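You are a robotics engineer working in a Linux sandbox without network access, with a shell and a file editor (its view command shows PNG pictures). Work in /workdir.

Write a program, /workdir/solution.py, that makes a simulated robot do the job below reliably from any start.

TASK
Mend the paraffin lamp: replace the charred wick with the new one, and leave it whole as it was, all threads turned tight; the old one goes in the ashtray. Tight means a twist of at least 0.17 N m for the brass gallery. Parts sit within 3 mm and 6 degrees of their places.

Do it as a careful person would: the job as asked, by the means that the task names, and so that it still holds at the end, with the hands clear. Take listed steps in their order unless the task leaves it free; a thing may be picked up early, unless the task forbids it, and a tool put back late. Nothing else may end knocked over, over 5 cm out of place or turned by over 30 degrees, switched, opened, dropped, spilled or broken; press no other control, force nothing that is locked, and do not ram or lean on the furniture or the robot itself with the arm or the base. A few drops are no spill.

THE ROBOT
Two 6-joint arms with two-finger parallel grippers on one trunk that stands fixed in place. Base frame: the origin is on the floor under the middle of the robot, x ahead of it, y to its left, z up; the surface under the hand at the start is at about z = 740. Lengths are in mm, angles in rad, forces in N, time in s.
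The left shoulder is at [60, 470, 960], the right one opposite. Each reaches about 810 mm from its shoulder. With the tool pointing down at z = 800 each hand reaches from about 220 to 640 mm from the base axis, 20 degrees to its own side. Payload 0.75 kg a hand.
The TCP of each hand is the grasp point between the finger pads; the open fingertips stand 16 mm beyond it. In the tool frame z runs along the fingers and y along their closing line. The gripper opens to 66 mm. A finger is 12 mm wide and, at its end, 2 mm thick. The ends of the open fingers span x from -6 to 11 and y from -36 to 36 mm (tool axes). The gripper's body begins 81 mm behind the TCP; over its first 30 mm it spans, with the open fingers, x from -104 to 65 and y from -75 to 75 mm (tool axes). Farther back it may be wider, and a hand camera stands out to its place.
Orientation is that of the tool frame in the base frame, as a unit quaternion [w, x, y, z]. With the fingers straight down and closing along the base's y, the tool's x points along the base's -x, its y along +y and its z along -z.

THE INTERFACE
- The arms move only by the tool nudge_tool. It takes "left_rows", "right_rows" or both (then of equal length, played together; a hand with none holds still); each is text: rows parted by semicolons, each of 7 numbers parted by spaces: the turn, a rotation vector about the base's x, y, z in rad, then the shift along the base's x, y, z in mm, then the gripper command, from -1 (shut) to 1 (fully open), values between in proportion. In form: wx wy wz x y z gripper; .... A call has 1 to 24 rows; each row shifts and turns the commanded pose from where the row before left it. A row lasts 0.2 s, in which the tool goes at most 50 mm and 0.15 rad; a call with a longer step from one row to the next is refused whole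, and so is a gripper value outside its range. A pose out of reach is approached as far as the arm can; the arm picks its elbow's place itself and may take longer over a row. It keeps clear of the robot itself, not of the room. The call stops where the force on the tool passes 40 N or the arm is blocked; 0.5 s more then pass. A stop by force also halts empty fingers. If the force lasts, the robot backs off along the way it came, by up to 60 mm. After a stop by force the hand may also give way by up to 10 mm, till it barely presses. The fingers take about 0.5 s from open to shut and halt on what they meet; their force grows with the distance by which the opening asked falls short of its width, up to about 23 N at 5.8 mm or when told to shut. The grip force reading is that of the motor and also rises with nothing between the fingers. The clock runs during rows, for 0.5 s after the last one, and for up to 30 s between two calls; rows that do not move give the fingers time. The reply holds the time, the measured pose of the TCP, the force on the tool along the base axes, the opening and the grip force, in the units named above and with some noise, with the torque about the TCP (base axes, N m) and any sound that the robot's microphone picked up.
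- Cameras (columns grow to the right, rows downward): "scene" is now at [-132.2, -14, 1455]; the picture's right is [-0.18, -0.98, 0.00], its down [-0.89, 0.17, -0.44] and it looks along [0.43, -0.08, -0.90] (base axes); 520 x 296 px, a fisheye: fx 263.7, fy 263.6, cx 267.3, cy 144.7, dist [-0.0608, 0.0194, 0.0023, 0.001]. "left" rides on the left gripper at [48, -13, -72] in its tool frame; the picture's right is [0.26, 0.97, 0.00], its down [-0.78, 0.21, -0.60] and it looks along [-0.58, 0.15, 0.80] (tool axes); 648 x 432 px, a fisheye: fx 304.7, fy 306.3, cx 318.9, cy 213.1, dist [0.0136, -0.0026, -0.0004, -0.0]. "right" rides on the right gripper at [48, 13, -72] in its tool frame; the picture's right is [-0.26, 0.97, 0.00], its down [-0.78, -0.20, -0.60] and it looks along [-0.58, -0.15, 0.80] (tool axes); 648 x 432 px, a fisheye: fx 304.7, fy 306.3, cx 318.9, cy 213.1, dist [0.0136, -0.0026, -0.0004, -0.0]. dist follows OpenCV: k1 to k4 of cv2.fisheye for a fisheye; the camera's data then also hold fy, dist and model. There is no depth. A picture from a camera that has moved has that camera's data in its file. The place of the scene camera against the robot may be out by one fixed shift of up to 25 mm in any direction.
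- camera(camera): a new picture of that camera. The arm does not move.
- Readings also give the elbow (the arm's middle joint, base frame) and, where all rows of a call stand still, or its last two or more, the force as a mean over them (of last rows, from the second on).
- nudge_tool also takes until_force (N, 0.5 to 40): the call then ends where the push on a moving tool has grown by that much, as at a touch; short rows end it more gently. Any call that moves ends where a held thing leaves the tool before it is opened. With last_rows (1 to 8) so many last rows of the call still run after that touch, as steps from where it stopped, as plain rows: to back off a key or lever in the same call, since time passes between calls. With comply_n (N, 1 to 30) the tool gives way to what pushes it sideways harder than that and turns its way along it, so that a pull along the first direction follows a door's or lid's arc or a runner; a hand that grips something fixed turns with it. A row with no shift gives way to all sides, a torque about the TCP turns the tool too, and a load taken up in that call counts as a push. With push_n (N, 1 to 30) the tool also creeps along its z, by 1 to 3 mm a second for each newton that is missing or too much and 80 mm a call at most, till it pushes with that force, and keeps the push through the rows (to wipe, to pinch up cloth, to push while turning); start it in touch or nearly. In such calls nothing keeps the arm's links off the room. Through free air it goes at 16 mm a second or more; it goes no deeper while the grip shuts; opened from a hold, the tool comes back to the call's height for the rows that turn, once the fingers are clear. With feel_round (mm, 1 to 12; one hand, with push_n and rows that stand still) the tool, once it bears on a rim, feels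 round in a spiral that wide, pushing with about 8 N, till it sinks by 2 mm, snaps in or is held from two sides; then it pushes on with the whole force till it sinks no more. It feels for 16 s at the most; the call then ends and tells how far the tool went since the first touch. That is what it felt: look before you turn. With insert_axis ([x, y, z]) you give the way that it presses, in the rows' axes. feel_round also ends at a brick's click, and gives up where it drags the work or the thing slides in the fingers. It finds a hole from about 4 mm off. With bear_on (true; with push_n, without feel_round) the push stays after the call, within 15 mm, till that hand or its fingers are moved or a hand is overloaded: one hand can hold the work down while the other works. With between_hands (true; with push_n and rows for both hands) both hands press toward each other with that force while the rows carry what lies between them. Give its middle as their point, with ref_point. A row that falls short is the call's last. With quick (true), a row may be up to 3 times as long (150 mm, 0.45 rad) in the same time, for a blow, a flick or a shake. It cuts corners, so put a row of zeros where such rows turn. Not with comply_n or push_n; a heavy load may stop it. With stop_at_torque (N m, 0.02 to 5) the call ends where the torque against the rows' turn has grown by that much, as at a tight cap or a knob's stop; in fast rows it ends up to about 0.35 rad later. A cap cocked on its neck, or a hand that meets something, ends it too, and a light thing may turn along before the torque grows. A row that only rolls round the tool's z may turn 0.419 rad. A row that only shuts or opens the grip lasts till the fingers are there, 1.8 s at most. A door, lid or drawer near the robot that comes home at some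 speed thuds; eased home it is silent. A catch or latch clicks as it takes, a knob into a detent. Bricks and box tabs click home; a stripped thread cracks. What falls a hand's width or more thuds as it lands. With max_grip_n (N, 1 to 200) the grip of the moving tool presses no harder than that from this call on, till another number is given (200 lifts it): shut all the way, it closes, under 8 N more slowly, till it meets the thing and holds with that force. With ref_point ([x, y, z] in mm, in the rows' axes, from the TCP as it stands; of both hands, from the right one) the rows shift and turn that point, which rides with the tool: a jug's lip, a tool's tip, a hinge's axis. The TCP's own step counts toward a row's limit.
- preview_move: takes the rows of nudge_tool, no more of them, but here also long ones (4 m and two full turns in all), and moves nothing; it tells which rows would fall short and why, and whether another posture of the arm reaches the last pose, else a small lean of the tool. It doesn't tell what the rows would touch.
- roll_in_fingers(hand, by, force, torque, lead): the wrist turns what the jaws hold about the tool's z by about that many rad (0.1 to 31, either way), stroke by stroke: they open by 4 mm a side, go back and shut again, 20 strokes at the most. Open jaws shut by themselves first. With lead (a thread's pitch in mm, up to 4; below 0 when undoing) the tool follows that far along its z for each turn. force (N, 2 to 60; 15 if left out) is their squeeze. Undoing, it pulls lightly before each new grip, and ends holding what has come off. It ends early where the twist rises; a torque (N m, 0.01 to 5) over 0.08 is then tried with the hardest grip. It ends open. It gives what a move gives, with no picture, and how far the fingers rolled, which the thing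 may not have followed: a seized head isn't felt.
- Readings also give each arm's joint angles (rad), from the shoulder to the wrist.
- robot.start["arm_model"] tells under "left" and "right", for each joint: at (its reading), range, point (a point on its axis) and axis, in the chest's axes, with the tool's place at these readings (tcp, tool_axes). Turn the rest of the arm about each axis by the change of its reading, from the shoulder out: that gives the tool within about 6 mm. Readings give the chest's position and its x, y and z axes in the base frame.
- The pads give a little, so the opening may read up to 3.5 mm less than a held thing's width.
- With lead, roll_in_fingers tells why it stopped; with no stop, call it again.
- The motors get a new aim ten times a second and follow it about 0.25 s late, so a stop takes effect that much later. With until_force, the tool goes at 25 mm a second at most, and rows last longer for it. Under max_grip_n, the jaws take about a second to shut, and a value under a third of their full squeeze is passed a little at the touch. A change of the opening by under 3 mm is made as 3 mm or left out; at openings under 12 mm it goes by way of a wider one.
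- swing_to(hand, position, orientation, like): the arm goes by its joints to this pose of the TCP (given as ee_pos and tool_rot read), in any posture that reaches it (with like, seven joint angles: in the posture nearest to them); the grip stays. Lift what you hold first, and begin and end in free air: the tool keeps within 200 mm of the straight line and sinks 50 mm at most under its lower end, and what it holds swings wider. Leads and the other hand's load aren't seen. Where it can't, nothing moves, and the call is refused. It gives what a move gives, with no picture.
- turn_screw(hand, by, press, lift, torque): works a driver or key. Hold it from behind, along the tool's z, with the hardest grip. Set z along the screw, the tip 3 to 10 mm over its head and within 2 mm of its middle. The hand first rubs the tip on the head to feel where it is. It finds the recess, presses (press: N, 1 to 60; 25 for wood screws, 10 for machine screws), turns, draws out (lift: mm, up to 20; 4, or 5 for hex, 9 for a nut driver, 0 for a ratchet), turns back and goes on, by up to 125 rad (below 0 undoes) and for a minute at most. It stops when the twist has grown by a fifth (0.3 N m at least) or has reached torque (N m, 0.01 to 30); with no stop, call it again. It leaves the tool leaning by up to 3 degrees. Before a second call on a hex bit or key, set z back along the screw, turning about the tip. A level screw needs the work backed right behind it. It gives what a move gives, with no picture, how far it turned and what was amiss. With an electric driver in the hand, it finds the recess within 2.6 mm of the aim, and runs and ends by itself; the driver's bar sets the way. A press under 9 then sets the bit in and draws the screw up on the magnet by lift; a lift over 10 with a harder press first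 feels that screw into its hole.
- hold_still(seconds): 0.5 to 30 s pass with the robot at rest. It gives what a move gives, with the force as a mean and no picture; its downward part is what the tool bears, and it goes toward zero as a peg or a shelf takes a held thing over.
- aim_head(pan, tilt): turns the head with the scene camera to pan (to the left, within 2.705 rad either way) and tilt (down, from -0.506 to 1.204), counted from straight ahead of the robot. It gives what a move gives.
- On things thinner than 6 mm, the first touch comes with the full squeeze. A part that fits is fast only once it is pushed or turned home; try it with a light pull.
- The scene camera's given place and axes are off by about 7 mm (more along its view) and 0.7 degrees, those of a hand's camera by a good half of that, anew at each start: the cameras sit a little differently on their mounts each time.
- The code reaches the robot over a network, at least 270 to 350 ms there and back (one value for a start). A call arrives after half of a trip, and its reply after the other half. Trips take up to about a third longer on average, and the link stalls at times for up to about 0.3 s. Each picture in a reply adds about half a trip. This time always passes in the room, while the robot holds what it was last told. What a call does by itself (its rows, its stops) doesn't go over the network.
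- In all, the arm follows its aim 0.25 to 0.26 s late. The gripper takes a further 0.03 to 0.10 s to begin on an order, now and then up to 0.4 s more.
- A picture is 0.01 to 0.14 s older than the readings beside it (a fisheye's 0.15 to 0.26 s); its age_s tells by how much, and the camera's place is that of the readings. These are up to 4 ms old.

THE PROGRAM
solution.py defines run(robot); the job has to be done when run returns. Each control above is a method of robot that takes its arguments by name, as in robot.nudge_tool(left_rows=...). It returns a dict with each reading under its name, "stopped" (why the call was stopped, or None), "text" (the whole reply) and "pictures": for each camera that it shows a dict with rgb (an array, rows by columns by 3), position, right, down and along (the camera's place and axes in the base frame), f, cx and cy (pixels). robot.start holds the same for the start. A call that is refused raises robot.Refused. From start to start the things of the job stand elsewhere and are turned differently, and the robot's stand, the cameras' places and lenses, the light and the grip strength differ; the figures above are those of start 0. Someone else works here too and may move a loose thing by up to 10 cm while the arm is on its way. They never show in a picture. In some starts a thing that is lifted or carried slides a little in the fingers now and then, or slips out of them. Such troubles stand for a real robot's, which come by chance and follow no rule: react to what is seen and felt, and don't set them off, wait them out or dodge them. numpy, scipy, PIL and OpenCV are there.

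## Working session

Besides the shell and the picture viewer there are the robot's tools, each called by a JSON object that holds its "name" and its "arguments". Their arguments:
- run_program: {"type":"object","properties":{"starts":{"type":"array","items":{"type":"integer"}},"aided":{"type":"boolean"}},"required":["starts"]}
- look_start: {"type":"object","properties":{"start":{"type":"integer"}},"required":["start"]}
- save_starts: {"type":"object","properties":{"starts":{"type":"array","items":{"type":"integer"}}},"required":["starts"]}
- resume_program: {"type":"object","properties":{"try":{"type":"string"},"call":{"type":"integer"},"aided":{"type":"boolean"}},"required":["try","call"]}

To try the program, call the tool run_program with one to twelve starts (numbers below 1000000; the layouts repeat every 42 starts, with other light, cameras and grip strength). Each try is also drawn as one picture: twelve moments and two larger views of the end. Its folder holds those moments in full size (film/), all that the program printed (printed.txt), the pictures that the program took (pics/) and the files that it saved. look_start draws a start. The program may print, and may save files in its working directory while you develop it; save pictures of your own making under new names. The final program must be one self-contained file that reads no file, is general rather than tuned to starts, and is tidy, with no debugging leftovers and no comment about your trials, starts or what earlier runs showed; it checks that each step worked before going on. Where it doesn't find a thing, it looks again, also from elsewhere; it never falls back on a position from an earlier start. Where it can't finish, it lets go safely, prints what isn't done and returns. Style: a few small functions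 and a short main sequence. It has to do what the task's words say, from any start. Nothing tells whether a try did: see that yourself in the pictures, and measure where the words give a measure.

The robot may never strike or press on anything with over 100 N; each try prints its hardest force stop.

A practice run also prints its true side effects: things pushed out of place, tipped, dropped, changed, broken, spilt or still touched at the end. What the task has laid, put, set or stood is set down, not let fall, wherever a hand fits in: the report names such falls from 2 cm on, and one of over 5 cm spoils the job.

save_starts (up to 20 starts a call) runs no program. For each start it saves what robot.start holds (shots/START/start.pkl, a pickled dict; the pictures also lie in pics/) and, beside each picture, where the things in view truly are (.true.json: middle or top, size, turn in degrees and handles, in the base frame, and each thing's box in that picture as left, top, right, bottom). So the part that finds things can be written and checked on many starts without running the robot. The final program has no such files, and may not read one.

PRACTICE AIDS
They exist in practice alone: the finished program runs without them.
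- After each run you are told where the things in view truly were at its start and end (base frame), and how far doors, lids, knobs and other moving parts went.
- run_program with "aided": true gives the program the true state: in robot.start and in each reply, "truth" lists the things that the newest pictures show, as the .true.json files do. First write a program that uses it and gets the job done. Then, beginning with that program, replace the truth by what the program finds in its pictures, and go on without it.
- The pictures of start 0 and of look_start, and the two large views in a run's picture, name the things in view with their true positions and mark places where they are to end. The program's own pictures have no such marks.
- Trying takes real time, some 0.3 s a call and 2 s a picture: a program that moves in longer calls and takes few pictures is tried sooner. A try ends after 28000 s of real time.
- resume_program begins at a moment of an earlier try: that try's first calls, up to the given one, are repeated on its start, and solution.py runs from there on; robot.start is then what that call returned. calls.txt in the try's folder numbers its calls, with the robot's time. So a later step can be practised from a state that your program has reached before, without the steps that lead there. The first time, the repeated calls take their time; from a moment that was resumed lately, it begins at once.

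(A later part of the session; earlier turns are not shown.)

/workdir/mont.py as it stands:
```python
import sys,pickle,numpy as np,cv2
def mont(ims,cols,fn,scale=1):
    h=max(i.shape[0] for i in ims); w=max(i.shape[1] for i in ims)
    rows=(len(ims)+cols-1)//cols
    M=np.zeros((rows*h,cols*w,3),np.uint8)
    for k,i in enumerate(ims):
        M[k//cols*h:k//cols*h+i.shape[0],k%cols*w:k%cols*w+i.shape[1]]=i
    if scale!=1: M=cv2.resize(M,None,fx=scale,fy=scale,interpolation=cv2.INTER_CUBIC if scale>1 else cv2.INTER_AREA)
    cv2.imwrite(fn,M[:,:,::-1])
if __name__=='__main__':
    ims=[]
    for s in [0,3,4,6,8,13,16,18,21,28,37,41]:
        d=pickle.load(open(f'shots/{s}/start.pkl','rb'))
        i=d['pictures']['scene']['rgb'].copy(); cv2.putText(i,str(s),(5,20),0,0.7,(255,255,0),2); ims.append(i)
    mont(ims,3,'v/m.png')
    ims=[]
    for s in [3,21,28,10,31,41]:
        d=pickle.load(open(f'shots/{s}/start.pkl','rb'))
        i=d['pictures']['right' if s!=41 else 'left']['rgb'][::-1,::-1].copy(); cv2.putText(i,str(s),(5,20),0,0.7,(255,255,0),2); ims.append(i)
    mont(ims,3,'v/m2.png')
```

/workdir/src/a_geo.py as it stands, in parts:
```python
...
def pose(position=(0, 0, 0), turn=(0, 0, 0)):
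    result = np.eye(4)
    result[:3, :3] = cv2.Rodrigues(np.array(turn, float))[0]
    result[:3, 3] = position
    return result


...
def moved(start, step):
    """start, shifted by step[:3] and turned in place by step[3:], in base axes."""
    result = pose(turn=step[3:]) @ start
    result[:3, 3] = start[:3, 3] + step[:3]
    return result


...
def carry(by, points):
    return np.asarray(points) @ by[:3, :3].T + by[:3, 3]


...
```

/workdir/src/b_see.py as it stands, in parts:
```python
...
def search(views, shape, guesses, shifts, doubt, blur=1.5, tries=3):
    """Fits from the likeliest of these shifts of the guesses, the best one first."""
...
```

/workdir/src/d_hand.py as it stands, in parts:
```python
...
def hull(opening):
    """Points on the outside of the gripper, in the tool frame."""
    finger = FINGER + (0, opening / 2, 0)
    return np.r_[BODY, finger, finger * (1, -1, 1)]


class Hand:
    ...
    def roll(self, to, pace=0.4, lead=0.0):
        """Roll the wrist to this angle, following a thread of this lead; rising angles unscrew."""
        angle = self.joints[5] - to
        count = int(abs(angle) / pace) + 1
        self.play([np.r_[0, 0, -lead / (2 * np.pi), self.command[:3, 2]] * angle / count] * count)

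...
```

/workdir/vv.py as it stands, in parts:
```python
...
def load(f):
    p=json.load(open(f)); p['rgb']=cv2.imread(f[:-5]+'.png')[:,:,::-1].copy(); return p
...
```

```bash
cd /workdir && for r in 79 6; do echo "#### $r"; grep -B6 -A9 "^the left hand was" runs/026_start$r/trace.txt | grep -v "lower \[" | cut -c1-150; done; echo; awk '/step 6/,/MISHAP/' runs/026_start46/trace.txt | grep -v "lower \[\|charred\|ashtray" | cut -c1-160 | head -40
```

```text
#### 79
   [60] lower -> -0.9 foot [524.7 130.9 939.3] z [  8.6  -6.1 -56.3] j6 -0.045 w 66.0 F [5.4, -4.5, 1.7] T [0.04, 0.18, 0.08]
      [61] truth glass chimney [520.0, 129.0, 903.0] yaw -90.0 tilt 0 foot 848.0
   [61] shut_on foot [524.7 130.9 938.7] z [  8.6  -6.1 -56.3] j6 -0.045 w 32.8 F [7.9, -5.7, 1.4] T [0.18, 0.08, 0.03]
      [62] truth glass chimney [520.0, 130.0, 903.0] yaw -87.0 tilt 0 foot 848.0
   [62] !! nudge_tool stopped=stopped in row 7 (left hand): the held thing left the tool; the commanded pose is now the measured one ['stopped in row 
the left hand was stopped in row 7 (left hand): the held thing left the tool; the commanded pose is now the measured one
   [64] MISHAP t=131
   [67] fit CHIMNEY at [523.7 131.6 849.8] d=[ 0.2  0.4 -0.8] tilt 0.2 sup 0.66/0.00 n 384 (0.4s)
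   [67] fit CHIMNEY at [523.7 131.6 849.8] d=[ 0.2  0.4 -0.8] tilt 0.2 sup 0.66/0.00 n 384 (2.0s)
   [68] travel foot [523.1 131.  981.1] z [  7.9  -5.9 -56.4] j6 -0.044 w 66.0 F [-5.7, 3.7, -2.2] T [0.02, 0.11, -0.07]
   [69] fit WITH_GALLERY at [523.3 130.8 751.2] d=[-0.2 -0.4 -0.4] tilt 0.5 sup 0.52/0.31 n 284 (0.3s)
#### 6
   [99] sight_load foot [465.7 179.7 835.8] z [ -0.3  -0.5 -57.3] j6 -0.009 w 51.5 F [5.2, -3.8, -2.3] T [-0.01, -0.04, -0.09]
      hold [-0.4 -0.5 34.8] [ -0.6   1.  -57.3] change [ 0.4 -0.5  0.7] 1.2
   [99] fit WITH_CONE at [465.9 180.1 749.3] d=[ 0.2 -0.1  0.3] tilt 0.3 sup 0.70/0.42 n 464 (0.6s)
   [99] comes_off foot [465.7 179.7 835.8] z [ -0.3  -0.5 -57.3] j6 -0.009 w 51.5 F [5.2, -3.8, -2.3] T [-0.01, -0.04, -0.09]
      [100] truth brass gallery [470.0, 180.0, 847.0] yaw 39.0 tilt 0 foot 829.0
   [100] !! nudge_tool stopped=stopped in row 5 (left hand): the held thing left the tool; the commanded pose is now the measured one ['stopped in row
the left hand was stopped in row 5 (left hand): the held thing left the tool; the commanded pose is now the measured one
   [102] MISHAP t=207
   [105] fit GALLERY at [465.7 179.6 829.9] d=[ 0.  -0.6  4.7] tilt 0.6 sup 0.58/0.40 n 493 (0.4s)
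   [105] fit GALLERY at [465.5 179.6 829.9] d=[-0.1 -0.6  4.7] tilt 0.7 sup 0.59/0.46 n 493 (2.5s)
   [106] travel foot [462.1 184.  878.5] z [ -0.    0.3 -57.3] j6 0.016 w 65.9 F [-2.3, 1.7, -1.0] T [0.0, -0.08, -0.01]
   [107] fit WITH_GALLERY at [465.9 180.  749.6] d=[ 0.3 -0.2  0.6] tilt 0.2 sup 0.56/0.33 n 522 (0.5s)
--
      [118] truth brass gallery [470.0, 180.0, 847.0] yaw 41.0 tilt 0 foot 829.0
      [119] truth burner cone [471.0, 178.0, 854.0] yaw -85.0 tilt 0 foot 841.0
      [119] truth brass gallery [471.0, 178.0, 847.0] yaw 12.0 tilt 0 foot 829.0
      [119] truth charred wick [471.0, 178.0, 840.0] yaw -85.0 tilt 0 foot 820.0
      [119] truth lamp font [471.0, 178.0, 795.0] yaw -85.0 tilt 0 foot 749.0
   [119] !! nudge_tool stopped=stopped in row 7 (left hand): the held thing left the tool; the commanded pose is now the measured one ['stopped in row
the left hand was stopped in row 7 (left hand): the held thing left the tool; the commanded pose is now the measured one
      [120] truth brass gallery [471.0, 178.0, 847.0] yaw 33.0 tilt 0 foot 829.0
   [121] MISHAP t=236
   [124] fit GALLERY at [466.4 178.4 828.8] d=[ 0.4 -1.6  3. ] tilt 0.3 sup 0.58/0.41 n 490 (0.4s)
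   [124] fit GALLERY at [466.4 178.4 828.8] d=[ 0.4 -1.6  3. ] tilt 0.4 sup 0.58/0.42 n 491 (2.3s)
   [126] travel foot [462.9 184.  884. ] z [ -3.2   0.4 -57.2] j6 0.002 w 65.9 F [-4.0, 2.0, -1.3] T [0.12, 0.05, 0.02]
   [127] fit WITH_GALLERY at [466.5 178.6 748.5] d=[ 0.6 -1.3 -1. ] tilt 0.3 sup 0.57/0.56 n 496 (0.5s)

   [140] travel foot [368.4  37.1 921.7] z [  0.    0.  -57.3] j6 -0.044 w 65.5 F [-1.6, 2.6, -0.8] T [-0.07, -0.12, 0.0]
   [141] fit WICK at [560.2 101.6 748.4] d=[155.7 122.5  -0.1] tilt 0.1 sup 0.56/0.54 n 74 (0.5s)
   [142] travel foot [335.1 -12.  918. ] z [  0.1   0.1 -57.3] j6 -0.033 w 65.5 F [4.7, -9.1, 3.0] T [0.09, 0.1, -0.01]
   [143] blue [ 377.6 -154.9  748.6]
   [144] travel foot [458.4  81.5 881.7] z [ 23.1 -23.  -47.1] j6 -0.054 w 41.5 F [-2.6, 1.8, -1.4] T [-0.1, -0.05, 0.08]
   [145] fit WITH_WICK at [464.6  82.5 749.1] d=[ 2.   2.  -0.8] tilt 0.2 sup 0.64/0.00 n 491 (0.5s)
   [154] lower -> 0.1 foot [464.7  80.7 847.2] z [ 24.4 -23.  -46.5] j6 -0.040 w 41.5 F [-1.3, -1.1, -0.1] T [0.0, 0.03, 0.04]
   [155] shut_on foot [464.5  81.6 846.7] z [ 24.3 -22.7 -46.6] j6 -0.035 w 23.0 F [-4.1, 2.4, 0.6] T [-0.09, -0.07, 0.05]
   [157] travel foot [ 369.5 -140.   794.4] z [ 14.7 -29.7 -46.7] j6 -0.054 w 23.0 F [5.6, -7.9, 0.3] T [0.11, 0.08, -0.08]
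   [158] fit WICK at [ 371.1 -143.1  792.8] d=[ 1.6 -3.1 -1.5] tilt 1.5 sup 0.72/0.00 n 192 (0.2s)
   [158] sight_load foot [ 371.1 -143.1  792.8] z [ 14.7 -29.7 -46.7] j6 -0.054 w 23.0 F [5.6, -7.9, 0.3] T [0.11, 0.08, -0.08]
      hold [16.1  0.1 40.4] [-34.1   0.8 -46. ] change [ 3.5  0.1 -1.5] 1.7
   [158] blue [ 385.6 -158.9  748.6]
   [159] travel foot [ 375.2 -141.8  788.8] z [ 15.9 -29.8 -46.3] j6 -0.021 w 23.0 F [5.3, -12.6, -2.0] T [0.19, 0.12, 0.09]
   [172] lower -> -2.5 foot [ 379.8 -142.5  750.5] z [ 16.7 -30.5 -45.6] j6 -0.005 w 23.0 F [-4.7, 10.7, 2.6] T [-0.07, -0.11, -0.03]
   [175] fit WICK at [ 377.5 -142.5  751.4] d=[-2.3  0.   1. ] tilt 0.9 sup 0.73/0.00 n 205 (0.2s)
   [175] fit WICK at [ 377.5 -142.5  751.6] d=[-2.3  0.   1.1] tilt 1.1 sup 0.73/0.00 n 205 (0.8s)
   [175] throw_away foot [ 375.4 -138.6  807.5] z [ 16.2 -29.9 -46.1] j6 -0.009 w 42.0 F [7.9, -14.9, -3.9] T [0.14, 0.11, -0.01]
== [175] t=308 step 8 transfer new wick
   [176] !! nudge_tool stopped=None ['left hand out of reach, approached as far as the arm can: row 13 (row 13: joint 2 at its end (1 is at the shoulder); short
   [179] travel foot [560.1 101.3 811.2] z [ -6.5 -23.4 -51.9] j6 -1.442 w 42.0 F [9.3, -5.1, 0.0] T [0.11, 0.03, -0.09]
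      [180] truth wick [542.0, 190.0, 761.0] yaw -168.0 tilt 74 foot 742.0
   [180] fit WICK at [567.5 100.4 752.4] d=[ 7.3 -1.2  4. ] tilt 0.0 sup 0.00/0.00 n 186 (0.2s)
   [180] fit WICK at [427.7 109.  748.4] d=[-132.6    7.4    0. ] tilt 0.0 sup 0.14/0.14 n 131 (0.3s)
   [181] travel foot [504.9 141.9 923.2] z [  0.3   2.1 -57.3] j6 -0.037 w 42.0 F [-5.5, 2.8, -1.0] T [0.11, 0.09, 0.1]
   [182] fit WICK at [465.1  48.9 748.2] d=[-95.2 -52.7  -0.2] tilt 0.1 sup 0.39/0.37 n 85 (0.5s)
   [183] travel foot [392.5  36.2 915.7] z [ -0.2   0.3 -57.3] j6 -0.037 w 42.0 F [2.3, -2.1, -1.0] T [-0.13, 0.0, 0.04]
   [184] fit WICK at [527.1 174.2 748.4] d=[ 92.5 195.1  -0.2] tilt 0.1 sup 0.32/0.25 n 77 (0.5s)
   [185] travel foot [339.2  -5.8 925.3] z [  0.1  -0.5 -57.3] j6 -0.035 w 42.0 F [-9.7, 15.0, -2.6] T [0.03, 0.05, 0.06]
   [186] fit WICK at [ 376.2 -145.7  748.3] d=[-58.4  25.2  -0.3] tilt 0.3 sup 0.69/0.28 n 41 (0.5s)
   [187] travel foot [384.  175.5 914. ] z [ -0.2   0.3 -57.3] j6 -0.042 w 42.0 F [7.4, -7.5, 0.4] T [0.03, -0.08, -0.02]
   [188] fit WICK at [375.2 254.3 748.8] d=[-59.4 125.2   0.2] tilt 0.1 sup 0.35/0.35 n 85 (0.4s)
   [189] travel foot [368.  353.5 923.8] z [  0.3  -0.2 -57.3] j6 -0.035 w 42.0 F [1.1, -1.2, -1.7] T [-0.12, -0.1, 0.04]
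   [190] fit WICK at [513.5 249.1 748.2] d=[ 78.9 -80.   -0.3] tilt 0.1 sup 0.39/0.38 n 40 (0.4s)
the new wick isn't to be found
   [192] MISHAP t=346
```

View /workdir/runs/026_start46/film.png

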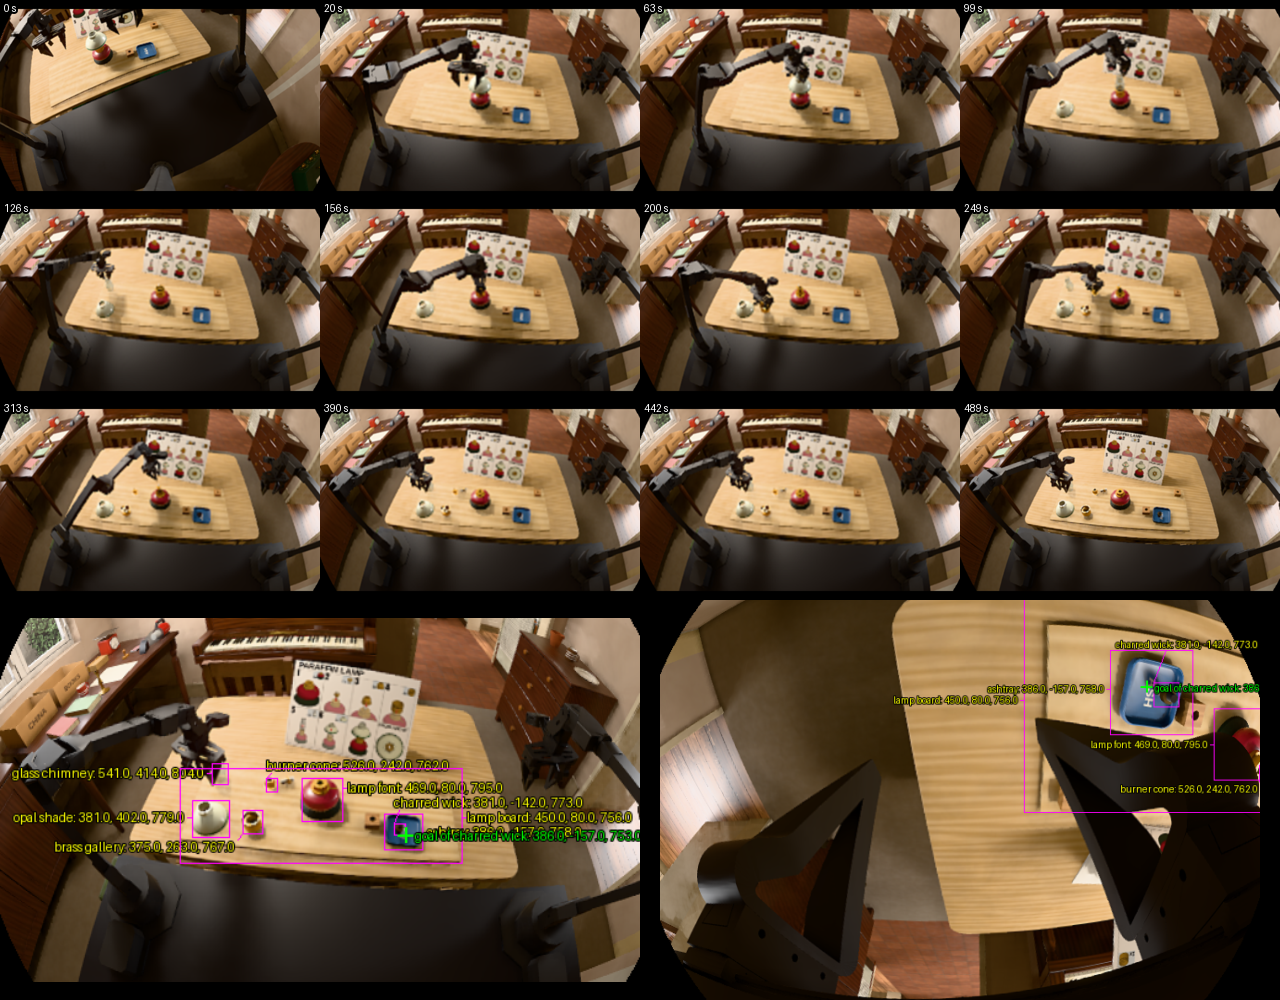

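```bash
cd /workdir && ls runs/026_start46/film; sed -n '176,183p' runs/026_start46/calls.txt | cut -c1-120; ls runs/026_start46/pics | grep png | sed -n '20,32p'; python - <<'E'
import cv2,glob,numpy as np
F=sorted(glob.glob('runs/026_start46/film/*.png')); print(len(F))
ims=[cv2.imread(f) for f in F]; print(ims[0].shape)
o=[cv2.resize(im[int(.2*im.shape[0]):int(.7*im.shape[0]),int(.25*im.shape[1]):int(.65*im.shape[1])],(600,430),interpolation=cv2.INTER_CUBIC) for im in ims[7:10]]
cv2.imwrite('v/a.png',np.hstack(o))
E
```

```text
00_0s.png
01_20s.png
02_63s.png
03_99s.png
04_126s.png
05_156s.png
06_200s.png
07_249s.png
08_313s.png
09_390s.png
10_442s.png
11_489s.png
176 312.7 s nudge_tool
177 315.9 s nudge_tool
178 318.0 s nudge_tool
179 320.0 s nudge_tool
180 320.3 s camera
181 326.2 s nudge_tool
182 326.5 s camera
183 330.2 s nudge_tool
155_left.png
167_left.png
169_left.png
172_left.png
174_left.png
188_left.png
206_left.png
212_left.png
214_left.png
217_left.png
219_left.png
221_left.png
223_left.png
12
(400, 640, 3)
```

View /workdir/v/a.png

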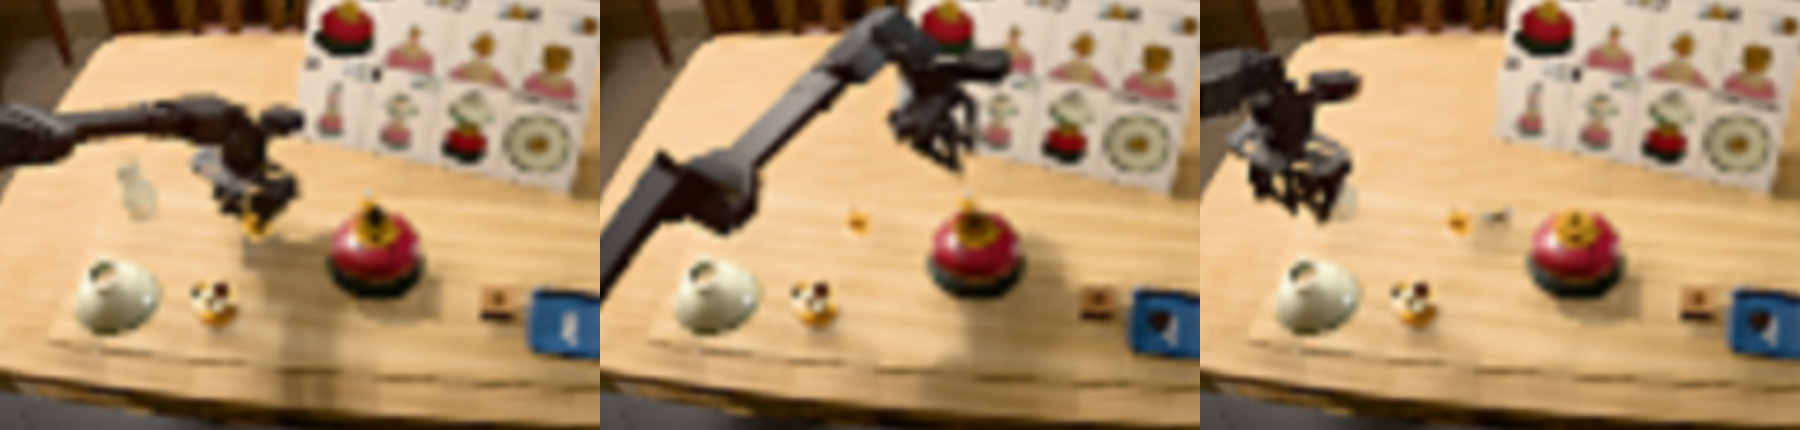

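```bash
cd /workdir && cat > t28.py <<'E'
from vv import *
run=sys.argv[1]; a,b=int(sys.argv[2]),int(sys.argv[3])
L=pickle.load(open(run+'/log.pkl','rb'))
for name,k,r in L[1:]:
    if a-1<=r['n']<=b:
        q=r['left_tool_rot']; T=pose(r['left_ee_pos']); T[:3,:3]=Rotation.from_quat(np.roll(q,-1)).as_matrix()
        if r['n']>=a and 'left_rows' in k:
            C=prev.copy(); low=[]
            for row in k['left_rows'].split(';'):
                v=np.array(row.split(),float); C=moved(C,np.r_[v[3:6],v[:3]]); low.append(carry(C,hull(42))[:,2].min())
            print('   lowest by row',np.round(low).astype(int))
        print(r['n'],r['t'],r['left_ee_pos'],r['left_joint angles'],r['left_elbow'],[l for l in r['text'].split('\n') if 'sound' in l or 'heard' in l]); prev=T
E
python t28.py runs/026_start46 176 180; python t28.py runs/026_start49 58 60;  python t28.py runs/026_start6 100 100 | tail -2; grep -l -i "thud\|sound\|click" runs/026_*/trace.txt
```

```text
57 114.9 [465.7, 75.4, 954.9] [0.756, 0.63, 0.0, 0.997, 0.049, 1.306, -0.031] [224.0, 316.0, 1167.1] []
   lowest by row [936 936 936]
58 116.5 [465.4, 76.3, 956.0] [0.754, 0.63, 0.0, 0.995, 0.047, 1.312, -0.031] [224.0, 316.0, 1167.1] []
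   lowest by row [949 957 967 964 967 967 967 970]
59 119.1 [465.9, 74.9, 992.2] [0.756, 0.63, 0.0, 0.874, 0.051, 1.424, -0.035] [224.0, 316.0, 1167.1] []
   lowest by row [974 974 974]
60 121.0 [465.8, 73.9, 991.8] [0.756, 0.63, 0.0, 0.874, 0.054, 1.421, -0.035] [224.0, 316.0, 1167.1] []Traceback (most recent call last):
  File "/workdir/t28.py", line 6, in <module>
    q=r['left_tool_rot']; T=pose(r['left_ee_pos']); T[:3,:3]=Rotation.from_quat(np.roll(q,-1)).as_matrix()
      ~^^^^^^^^^^^^^^^^^
KeyError: 'left_tool_rot'
Traceback (most recent call last):
  File "/workdir/t28.py", line 6, in <module>
    q=r['left_tool_rot']; T=pose(r['left_ee_pos']); T[:3,:3]=Rotation.from_quat(np.roll(q,-1)).as_matrix()
      ~^^^^^^^^^^^^^^^^^
KeyError: 'left_tool_rot'
```

```bash
cd /workdir && sed -i "s/if a-1<=r\['n'\]<=b:/if a-2<=r['n']<=b and 'left_tool_rot' in r:/" t28.py; python t28.py runs/026_start46 176 179; python t28.py runs/026_start6 100 100 | tail -3;python t28.py runs/026_start79 62 62 | tail -3
```

```text
174 307.8 [371.4, -138.7, 823.9] [1.105, 0.951, 0.0, 0.977, -0.044, 0.546, -0.009] [184.9, 220.9, 1085.9] []
   lowest by row [830 858 873 867 866 865 864 870 857 856 856 855 855 855 836 809 794 794 794 802]
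176 312.7 [563.2, 93.0, 890.1] [0.506, 1.155, 0.0, 0.276, 0.442, 1.56, -1.299] [321.0, 325.0, 1026.9] []
   lowest by row [872 866 856 846 822 812 803 796 794 794 794 803]
177 315.9 [560.7, 105.4, 806.2] [0.503, 1.127, 0.0, 0.599, 0.415, 1.321, -1.452] [320.1, 327.0, 1035.3] []
   lowest by row [800 807 799 799 799 803]
178 318.0 [568.0, 98.8, 830.6] [0.506, 1.127, 0.0, 0.52, 0.41, 1.358, -1.433] [319.0, 326.0, 1035.2] []
   lowest by row [804 800 800 800 803]
179 320.0 [565.6, 100.9, 823.5] [0.504, 1.129, 0.0, 0.538, 0.414, 1.354, -1.442] [319.9, 326.0, 1034.1] []
98 199.2 [470.1, 176.8, 871.3] [0.623, 0.593, 0.0, 1.335, -0.005, 1.185, -0.009] [236.1, 343.0, 1175.9] []
   lowest by row [866 874 885 896 904 907 907 907 900]
100 203.3 [471.0, 175.5, 914.1] [0.623, 0.55, 0.0, 1.258, -0.003, 1.302, -0.009] [229.0, 349.0, 1185.2] []
61 125.1 [520.9, 136.0, 954.8] [0.599, 0.702, 0.0, 0.866, 0.082, 1.424, -0.045] [258.0, 335.0, 1150.9] []
   lowest by row [936 944 954 962 966 966 966 969]
62 127.6 [521.1, 136.1, 989.6] [0.599, 0.717, 0.0, 0.721, 0.08, 1.555, -0.044] [260.1, 333.9, 1146.9] []
```

```bash
cd /workdir && python - <<'E'
import pickle,glob,numpy as np,re
for run in sorted(glob.glob('runs/02[346]_*')):
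    L=pickle.load(open(run+'/log.pkl','rb')); q=np.array([r[s+'_joint angles'] for _,_,r in L[1:] if 'left_joint angles' in r for s in ('left','right')])
    n=[(r['n'],re.search(r'out of reach.*',r['text'])[0][48:150]) for _,_,r in L[1:] if 'out of reach' in r['text']]
    print(run[5:],'max q2 %.3f min elbow %.3f min q5 %.2f'%(q[:,1].max(),q[:,3].min(),q[:,5].min()),n[:3])
E
```

```text
023_start1 max q2 0.955 min elbow 0.808 min q5 0.49 []
023_start11 max q2 0.984 min elbow 0.813 min q5 0.28 []
023_start3 max q2 1.028 min elbow 0.670 min q5 0.25 []
023_start7 max q2 0.841 min elbow 0.770 min q5 0.32 []
024_start13 max q2 1.148 min elbow 0.586 min q5 0.33 []
024_start16 max q2 0.972 min elbow 0.660 min q5 0.34 []
024_start18 max q2 0.710 min elbow 1.306 min q5 0.28 []
024_start26 max q2 0.902 min elbow 0.632 min q5 0.28 []
024_start28 max q2 0.869 min elbow 0.670 min q5 0.25 []
024_start29 max q2 1.129 min elbow 0.511 min q5 0.35 []
024_start30 max q2 0.974 min elbow 0.524 min q5 0.37 []
024_start37 max q2 1.140 min elbow 0.560 min q5 0.41 []
024_start38 max q2 1.086 min elbow 0.531 min q5 0.22 []
024_start4 max q2 1.011 min elbow 0.653 min q5 0.29 []
024_start41 max q2 0.850 min elbow 0.651 min q5 0.33 []
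024_start7 max q2 1.105 min elbow 0.597 min q5 0.31 []
026_start2 max q2 0.967 min elbow 0.792 min q5 0.33 []
026_start27 max q2 0.756 min elbow 1.243 min q5 0.29 []
026_start35 max q2 1.110 min elbow 0.651 min q5 0.34 []
026_start46 max q2 1.155 min elbow 0.276 min q5 0.29 [(176, 'row 13 (row 13: joint 2 at its end (1 is at the shoulder); short by 4.0 mm and 0.017 rad)')]
026_start49 max q2 0.738 min elbow 0.808 min q5 0.31 []
026_start6 max q2 1.000 min elbow 0.787 min q5 0.31 []
026_start68 max q2 1.063 min elbow 0.649 min q5 0.04 []
026_start70 max q2 1.180 min elbow 0.492 min q5 0.03 []
026_start71 max q2 1.122 min elbow 0.569 min q5 0.33 []
026_start79 max q2 1.086 min elbow 0.524 min q5 0.39 []
026_start80 max q2 0.763 min elbow 1.210 min q5 0.21 []
026_start83 max q2 0.731 min elbow 1.292 min q5 0.31 []
```

```bash
cd /workdir && ls && wc -l src/*.py && cat src/a_geo.py src/b_see.py
```

```text
ba.py
dev.py
e1.py
e2.py
e3.py
e4.py
e5.py
e6.py
e7.py
e8.py
e9.py
ex.py
fits.py
geo.py
lib0.py
mk.sh
model0.py
mont.py
old
pf.py
pics
runs
sh.py
shots
solution.py
sor.py
src
start0
summ.py
t1.py
t10.py
t11.py
t12.py
t13.py
t14.py
t15.py
t16.py
t17.py
t18.py
t19.py
t2.py
t20.py
t21.py
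t22.py
t23.py
t24.py
t25.py
t26.py
t27.py
t28.py
t3.py
t4.py
t5.py
t6.py
t7.py
t8.py
t9.py
tab.py
v
vv.py
vw.py
x1.py
x2.py
x3.py
  168 src/a_geo.py
  169 src/b_see.py
   28 src/c_parts.py
  301 src/d_hand.py
  422 src/e_job.py
 1088 total
"""Mend a paraffin lamp: take it apart, exchange the wick and build it up again.

All parts are round, so each is found by fitting the outline of its profile to the edges in a
hand camera's picture.  The fixed font and the fingers serve to calibrate arms and cameras.
Lengths are in mm; poses are 4 x 4 matrices; a part's origin is the middle of its underside.
"""
from itertools import product

import cv2
import numpy as np
from numpy.linalg import inv, norm
from scipy.optimize import least_squares
from scipy.spatial import ConvexHull
from scipy.spatial.transform import Rotation


class Trouble(Exception):
    """A step that could not be done."""


class OutOfReach(Trouble):
    """A place that the working hand can't get at."""


# ---------------------------------------------------------------- poses

def pose(position=(0, 0, 0), turn=(0, 0, 0)):
    result = np.eye(4)
    result[:3, :3] = cv2.Rodrigues(np.array(turn, float))[0]
    result[:3, 3] = position
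    return result


def frame(position, axes):
    """The pose with these three (nearly square) axes."""
    u, _, vt = np.linalg.svd(np.transpose(axes))
    result = pose(position)
    result[:3, :3] = u @ vt
    return result


def moved(start, step):
    """start, shifted by step[:3] and turned in place by step[3:], in base axes."""
    result = pose(turn=step[3:]) @ start
    result[:3, 3] = start[:3, 3] + step[:3]
    return result


def step_between(start, end):
    turn = Rotation.from_matrix(end[:3, :3] @ start[:3, :3].T).as_rotvec()
    return np.r_[end[:3, 3] - start[:3, 3], turn]


def raised(start, height):
    return pose((0, 0, height)) @ start


def upright(place):
    return pose(place[:3, 3])


def carry(by, points):
    return np.asarray(points) @ by[:3, :3].T + by[:3, 3]


def tilt_of(place):
    return np.degrees(np.arccos(np.clip(place[2, 2], -1, 1)))


def spread(across, up, tilt):
    """Covariance of a pose step, from its deviations in mm and degrees."""
    return np.diag(np.r_[across, across, up, np.radians([tilt] * 3)] ** 2)


def grid(reach, pitch, heights=(0,)):
    line = np.arange(-(reach // pitch), reach // pitch + 1) * pitch
    points = np.stack(np.meshgrid(line, line, heights), -1).reshape(-1, 3).astype(float)
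    return points[norm(points[:, :2], axis=1) <= reach]


# ---------------------------------------------------------------- shapes

class Round:
    """A body of revolution.  Its profile lists (radius, height, edge) up the outside and down the
    inside; edge is 1 where a rim shows, and -1 where glass lies outward of that rim."""

    def __init__(self, *profile, glass=False):
        self.profile, self.glass = np.array(profile, float), glass
        self.radius, self.height = self.profile[:, :2].max(0)
        filled = np.zeros((int(self.height * 4) + 17, int(self.radius * 4) + 9), np.uint8)
        cv2.fillPoly(filled, [np.round((self.profile[:, :2] + (0, 2)) * 4).astype(np.int32)], 1)
        self.filled = cv2.erode(filled, np.ones((4, 4)), borderType=cv2.BORDER_REPLICATE) > 0

    def hides(self, points, eye):
        """Which of the points the body hides from the eye."""
        length = norm(eye - points, axis=1, keepdims=True)
        way = (eye - points) / length
        size = np.hypot(self.radius, self.height / 2)
        nearest = (((0, 0, self.height / 2) - points) * way).sum(1, keepdims=True)
        along = np.clip(nearest + np.arange(-size, size, 0.7), 1.0, length)
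        x, y, z = np.moveaxis(points[:, None] + way[:, None] * along[..., None], -1, 0)
        row = np.clip(z * 4 + 8.5, 0, self.filled.shape[0] - 1).astype(int)
        column = np.clip(np.hypot(x, y) * 4 + 0.5, 0, self.filled.shape[1] - 1).astype(int)
        return self.filled[row, column].any(1)

    def outline(self, eye, pitch):
        """Points and directions of the rims and contours that the eye sees."""
        corners = self.profile[:, :2]
        sides = np.roll(corners, -1, 0) - corners
        lengths = norm(sides, axis=1)
        sides = sides / lengths[:, None]
        away, bearing = np.hypot(eye[0], eye[1]) + 1e-6, np.arctan2(eye[1], eye[0])
        rows = []
        for i, (r, z, edge) in enumerate(self.profile):
            angles = np.linspace(0, 2 * np.pi, int(2 * np.pi * r / pitch), endpoint=False)
            before, after = (dz * (away * np.cos(angles) - r) > dr * (eye[2] - z)
                             for dr, dz in (sides[i - 1], sides[i]))
            seen = (before != after) | (edge != 0) & (before | after)
            rows += [(r, z, a, 0, 0, edge or 1) for a in angles[seen]]
            dr, dz = sides[i]
            if abs(dz) > 1e-3 and r + abs(dr) > 0 and abs(r + dr * (eye[2] - z) / dz) < away:
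                angle = np.arccos((r + dr * (eye[2] - z) / dz) / away)
                count = int(lengths[i] / pitch + 0.6)
                rows += [(r + dr * s, z + dz * s, k * angle, k * dr, k * dz, 0) for k in (-1, 1)
                         for s in (np.arange(count) + 0.5) * lengths[i] / max(count, 1)]
        r, z, angle, dr, dz, rim = np.reshape(rows, (-1, 6)).T
        c, s = np.cos(angle + bearing), np.sin(angle + bearing)
        points, ways = np.c_[r * c, r * s, z], np.c_[dr * c - rim * s, dr * s + rim * c, dz]
        seen = ~self.hides(points, eye)
        return points[seen], ways[seen]

    def top(self, first, height):
        """The profile from its first-th corner on, lifted by height, to be set on another."""
        return self.profile[first:] + (0, height, 0)


class Fingers:
    """The two fingers at some opening, in the tool frame."""
    glass, height = False, 0
    EDGES = np.array([[(-26.2, 6.9, -52), (-1.4, 0, 15.5)], [(-1.4, 0, 15.5), (8.5, 0.1, 15.5)],
                      [(8.2, 2, 15.5), (17.9, 23.3, -33)]])
    BLADE = ConvexHull(np.r_[EDGES.reshape(-1, 3), [(22, 6, -42), (-26, 30, -52), (22, 28, -42)]])
    ROOT = ConvexHull([(x, y, z) for y in (6, 33) for x, z in
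                       ((-27, -52), (19, -36), (29, -49), (29, -58), (22, -90), (-22, -90))])

    def __init__(self, opening):
        self.gap = np.array([0, opening / 2, 0])

    def hides(self, points, eye):
        hidden = np.zeros(len(points), bool)
        for mirror in ((1, 1, 1), (1, -1, 1)):
            for planes in (self.BLADE.equations, self.ROOT.equations):
                a, b = ((p * mirror - self.gap) @ planes[:, :3].T + planes[:, 3] - 1.2
                        for p in (points, eye))
                cross = a / np.where(a == b, 1e-9, a - b)
                enter = np.where(b < a, cross, 0).max(1).clip(0)
                hidden |= enter < np.where(b >= a, cross, 1).min(1).clip(None, 1)
        return hidden

    def outline(self, eye, pitch):
        points, ways = [], []
        for mirror in ((1, 1, 1), (1, -1, 1)):
            for (a, b), count in zip((self.EDGES + self.gap) * mirror, (24, 5, 24)):
                points += [a + (b - a) * s for s in np.linspace(0.1, 0.9, count)]
                ways += [(b - a) / norm(b - a)] * count
        return np.array(points), np.array(ways)


# ---------------------------------------------------------------- seeing

def contrast(change, glass):
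    """How strong an edge a change of tones is.  Glass shows by the yellow that it takes away."""
    return 3 * (-change[..., 2]).clip(0) if glass else norm(change, axis=-1)


class View:
    """A fisheye picture, the camera's pose, and the (shape, pose) pairs that block its sight."""

    def __init__(self, picture, camera=None, screens=()):
        axes = [picture[k] for k in ("right", "down", "along")]
        self.camera = frame(picture["position"], axes) if camera is None else camera
        self.screens = [(shape, place) for shape, place in screens if not shape.glass]
        self.focal = np.array([picture["f"], picture["fy"]])
        self.centre = np.array([picture["cx"], picture["cy"]])
        self.lens = np.r_[np.array(picture["dist"])[::-1], 1]
        self.rgb = np.asarray(picture["rgb"], np.float32)
        red, green, blue = np.moveaxis(16 * np.sqrt(self.rgb + 4), -1, 0)
        tones = [(red + green + blue) / 3, red - green, (red + green - 2 * blue) / 1.7]
        self.tones = cv2.GaussianBlur(np.dstack(tones), (0, 0), 0.8)
        self.size, self.maps = np.array(self.rgb.shape[1::-1]), {}

    def project(self, points):
        x, y, z = np.moveaxis(carry(inv(self.camera), points), -1, 0)
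        off = np.hypot(x, y) + 1e-9
        angle = np.arctan2(off, z)
        scale = angle * np.polyval(self.lens, angle ** 2) / off
        return np.stack([x * scale, y * scale], -1) * self.focal + self.centre

    def shows(self, points):
        """Which points lie in the picture and behind no screen."""
        pixels = self.project(points)
        seen = ((pixels > 4) & (pixels < self.size - 5)).all(1)
        seen &= norm(pixels - self.centre, axis=1) < 1.08 * self.focal[0]
        for shape, place in self.screens:
            seen &= ~shape.hides(carry(inv(place), points), (inv(place) @ self.camera)[:3, 3])
        return seen

    def outline(self, shape, place, pixel_pitch):
        """The shape's outline in the base frame: its points, and each a little farther on."""
        eye = (inv(place) @ self.camera)[:3, 3]
        distance = norm(eye - (0, 0, shape.height / 2))
        points, ways = shape.outline(eye, pixel_pitch * distance / self.focal[0])
        return carry(place, points), carry(place, points + 0.1 * ways)

    def normals(self, points, onward):
        pixels = self.project(points)
        way = self.project(onward) - pixels
        return pixels, way[..., ::-1] * (1, -1) / (norm(way, axis=-1, keepdims=True) + 1e-12)

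    def edges(self, pixels, normals, window, glass):
        """Offset along the normal and strength of the likeliest edge at each pixel."""
        offsets = np.arange(-2 * window - 1.5, 2 * window + 1.6, 0.5)
        lines = pixels[:, None] + normals[:, None] * offsets[:, None]
        aside = (normals[:, ::-1] * (1, -1))[:, None]
        tones = sum(cv2.remap(self.tones, (lines + k * aside).astype(np.float32), None,
                              cv2.INTER_LINEAR, borderMode=cv2.BORDER_REPLICATE)
                    for k in (-1.2, 0, 1.2)) / 3
        slope = contrast(tones[:, 2:] - tones[:, :-2], glass)
        low, middle, high = slope[:, :-2], slope[:, 1:-1], slope[:, 2:]
        merit = ((middle >= low) & (middle > high)) * np.sqrt(middle)
        merit *= np.exp(-0.5 * (offsets[2:-2] / window) ** 2)
        best = np.arange(len(pixels)), merit.argmax(1)
        shift = 0.25 * (low - high)[best] / np.minimum((low - 2 * middle + high)[best], -1e-6)
        found = merit[best] > 0
        return offsets[2:-2][best[1]] + found * shift, found * middle[best]

    def edge_maps(self, blur, glass):
        """How much of an edge there is near each pixel, for directions 22.5 degrees apart."""
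        if (blur, glass) not in self.maps:
            gx, gy = (cv2.Sobel(self.tones, -1, *d, scale=1 / 8) for d in ((1, 0), (0, 1)))
            angles = np.arange(16 if glass else 8, dtype=np.float32) * np.float32(np.pi / 8)
            slopes = np.array([contrast(gx * np.cos(a) + gy * np.sin(a), glass) for a in angles])
            slopes = (slopes - np.maximum(np.roll(slopes, 4, 0), np.roll(slopes, -4, 0))).clip(0)
            self.maps[blur, glass] = np.array([
                cv2.GaussianBlur(m, (0, 0), blur) - 0.7 * cv2.blur(m, (int(5 * blur) * 2 + 9,) * 2)
                for m in slopes / (slopes + 5)])
        return self.maps[blur, glass]

    def colours(self, points):
        column, row = np.clip(self.project(points) + 0.5, 0, self.size - 1).astype(int).T
        return self.rgb[row, column]


class Fit:
    """A shape's pose fitted to the edges in one or more views, from a guess with a covariance.
    support is the share of its visible outline that lies on edges; sure: more than chance gives."""

    def __init__(self, views, shape, guess, doubt, window=4.0):
        self.place, prior = guess, inv(doubt)
        for width in np.r_[np.geomspace(window, 1.0, 8), 1.0, 1.0]:
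            rows = [self.measure(view, shape, width) for view in views]
            slopes, offsets, strengths = (np.concatenate(column) for column in zip(*rows))
            weights = np.clip(strengths / 8, 0, 1) ** 2 / (1 + (2 * offsets / width) ** 2) ** 2
            weights /= width ** 2
            self.information = slopes.T @ (slopes * weights[:, None])
            pull = slopes.T @ (weights * offsets) - prior @ step_between(guess, self.place)
            self.place = moved(self.place, np.linalg.solve(self.information + prior, pull))
        self.count = max(len(offsets), 40)
        hits = np.clip((strengths - 2) / 4, 0, 1) * np.exp(-(offsets / 0.9) ** 2)
        self.support = hits.sum() / self.count
        self.sure = self.support > 0.28 + 1.6 / np.sqrt(self.count)

    def measure(self, view, shape, width):
        points, onward = view.outline(shape, self.place, 3.0)
        seen = view.shows(points)
        if not seen.any():
            return np.zeros((0, 6)), np.zeros(0), np.zeros(0)
        points = points[seen]
        pixels, normals = view.normals(points, onward[seen])
        slope = np.stack([((view.project(points + 0.01 * axis) - pixels) * normals).sum(1) / 0.01
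                          for axis in np.eye(3)], 1)
        slopes = np.c_[slope, np.cross(points - self.place[:3, 3], slope)]
        return (slopes, *view.edges(pixels, normals, width, shape.glass))


def search(views, shape, guesses, shifts, doubt, blur=1.5, tries=3):
    """Fits from the likeliest of these shifts of the guesses, the best one first."""
    scores = np.zeros((len(guesses), len(shifts)))
    cells = np.unique(np.round(shifts[:, :2] / 40), axis=0, return_inverse=True)[1].ravel()
    for view, cell, k in product(views, range(cells.max() + 1), range(len(guesses))):
        maps, near = view.edge_maps(blur, shape.glass), shifts[cells == cell]
        points, onward = view.outline(shape, pose(near.mean(0)) @ guesses[k], 4.0)
        seen = view.shows(points)
        offsets = (near - near.mean(0))[:, None]
        pixels, normals = view.normals(points[seen] + offsets, onward[seen] + offsets)
        column, row = np.moveaxis(np.clip(pixels + 0.5, 0, view.size - 1).astype(int), -1, 0)
        turn = np.round(np.arctan2(normals[..., 1], normals[..., 0]) * 8 / np.pi).astype(int)
        scores[k, cells == cell] += (maps[turn % len(maps), row, column].sum(1)
                                     / max(seen.sum(), 0.7 * len(seen), 1))
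    fits = []
    apart = 2.5 * blur * norm(guesses[0][:3, 3] - views[0].camera[:3, 3]) / views[0].focal[0]
    for _ in range(tries):
        k, best = np.unravel_index(scores.argmax(), scores.shape)
        fits.append(Fit(views, shape, pose(shifts[best]) @ guesses[k], doubt, 2 * blur))
        scores[k, norm(shifts - shifts[best], axis=1) < apart] = -np.inf
    return sorted(fits, key=lambda fit: -fit.support)


def seek(view, shape, place, reach=140):
    """Where the shape stands, at about this place or else within reach of it, or None."""
    for shifts, blur in ((grid(8, 1.2, np.arange(-4, 5, 2)), 2), (grid(reach, 2.5), 2.5)):
        fit = search([view], shape, [place], shifts, spread(3, 2, 1), blur)[0]
        if fit.sure:
            return fit.place
    return None


def seek_askew(view, shape, place):
    """How the shape sits at about this place, where it may be cocked, or None."""
    shifts, cocked = grid(9, 1.2, np.arange(-4, 13, 2)), [place @ pose(turn=t) for t in grid(0.25, 0.1)]
    fit = max((search([view], shape, guesses, shifts, spread(3, 3, tilt), 2)[0]
               for guesses, tilt in (([place], 1), (cocked, 2))), key=lambda fit: fit.support)
    return fit.place if fit.sure else None


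def find_blue(view, near, reach):
    """The middle of the blue ashtray, if it is to be seen within reach of near."""
    line = np.arange(-reach - 60, reach + 61, 3.0)
    points = np.stack(np.meshgrid(line, line, 12), -1).reshape(-1, 3) + near
    red, _, blue = view.colours(points).T
    votes = view.shows(points) * np.where(blue > 1.4 * red + 12, 1.0, -1.0)
    disc = cv2.getStructuringElement(cv2.MORPH_ELLIPSE, (37, 37))
    scores = cv2.filter2D(votes.reshape(len(line), -1), -1, disc / disc.sum(),
                          borderType=cv2.BORDER_CONSTANT)
    return points[scores.argmax()] - (0, 0, 12) if scores.max() > 0.3 else None
```

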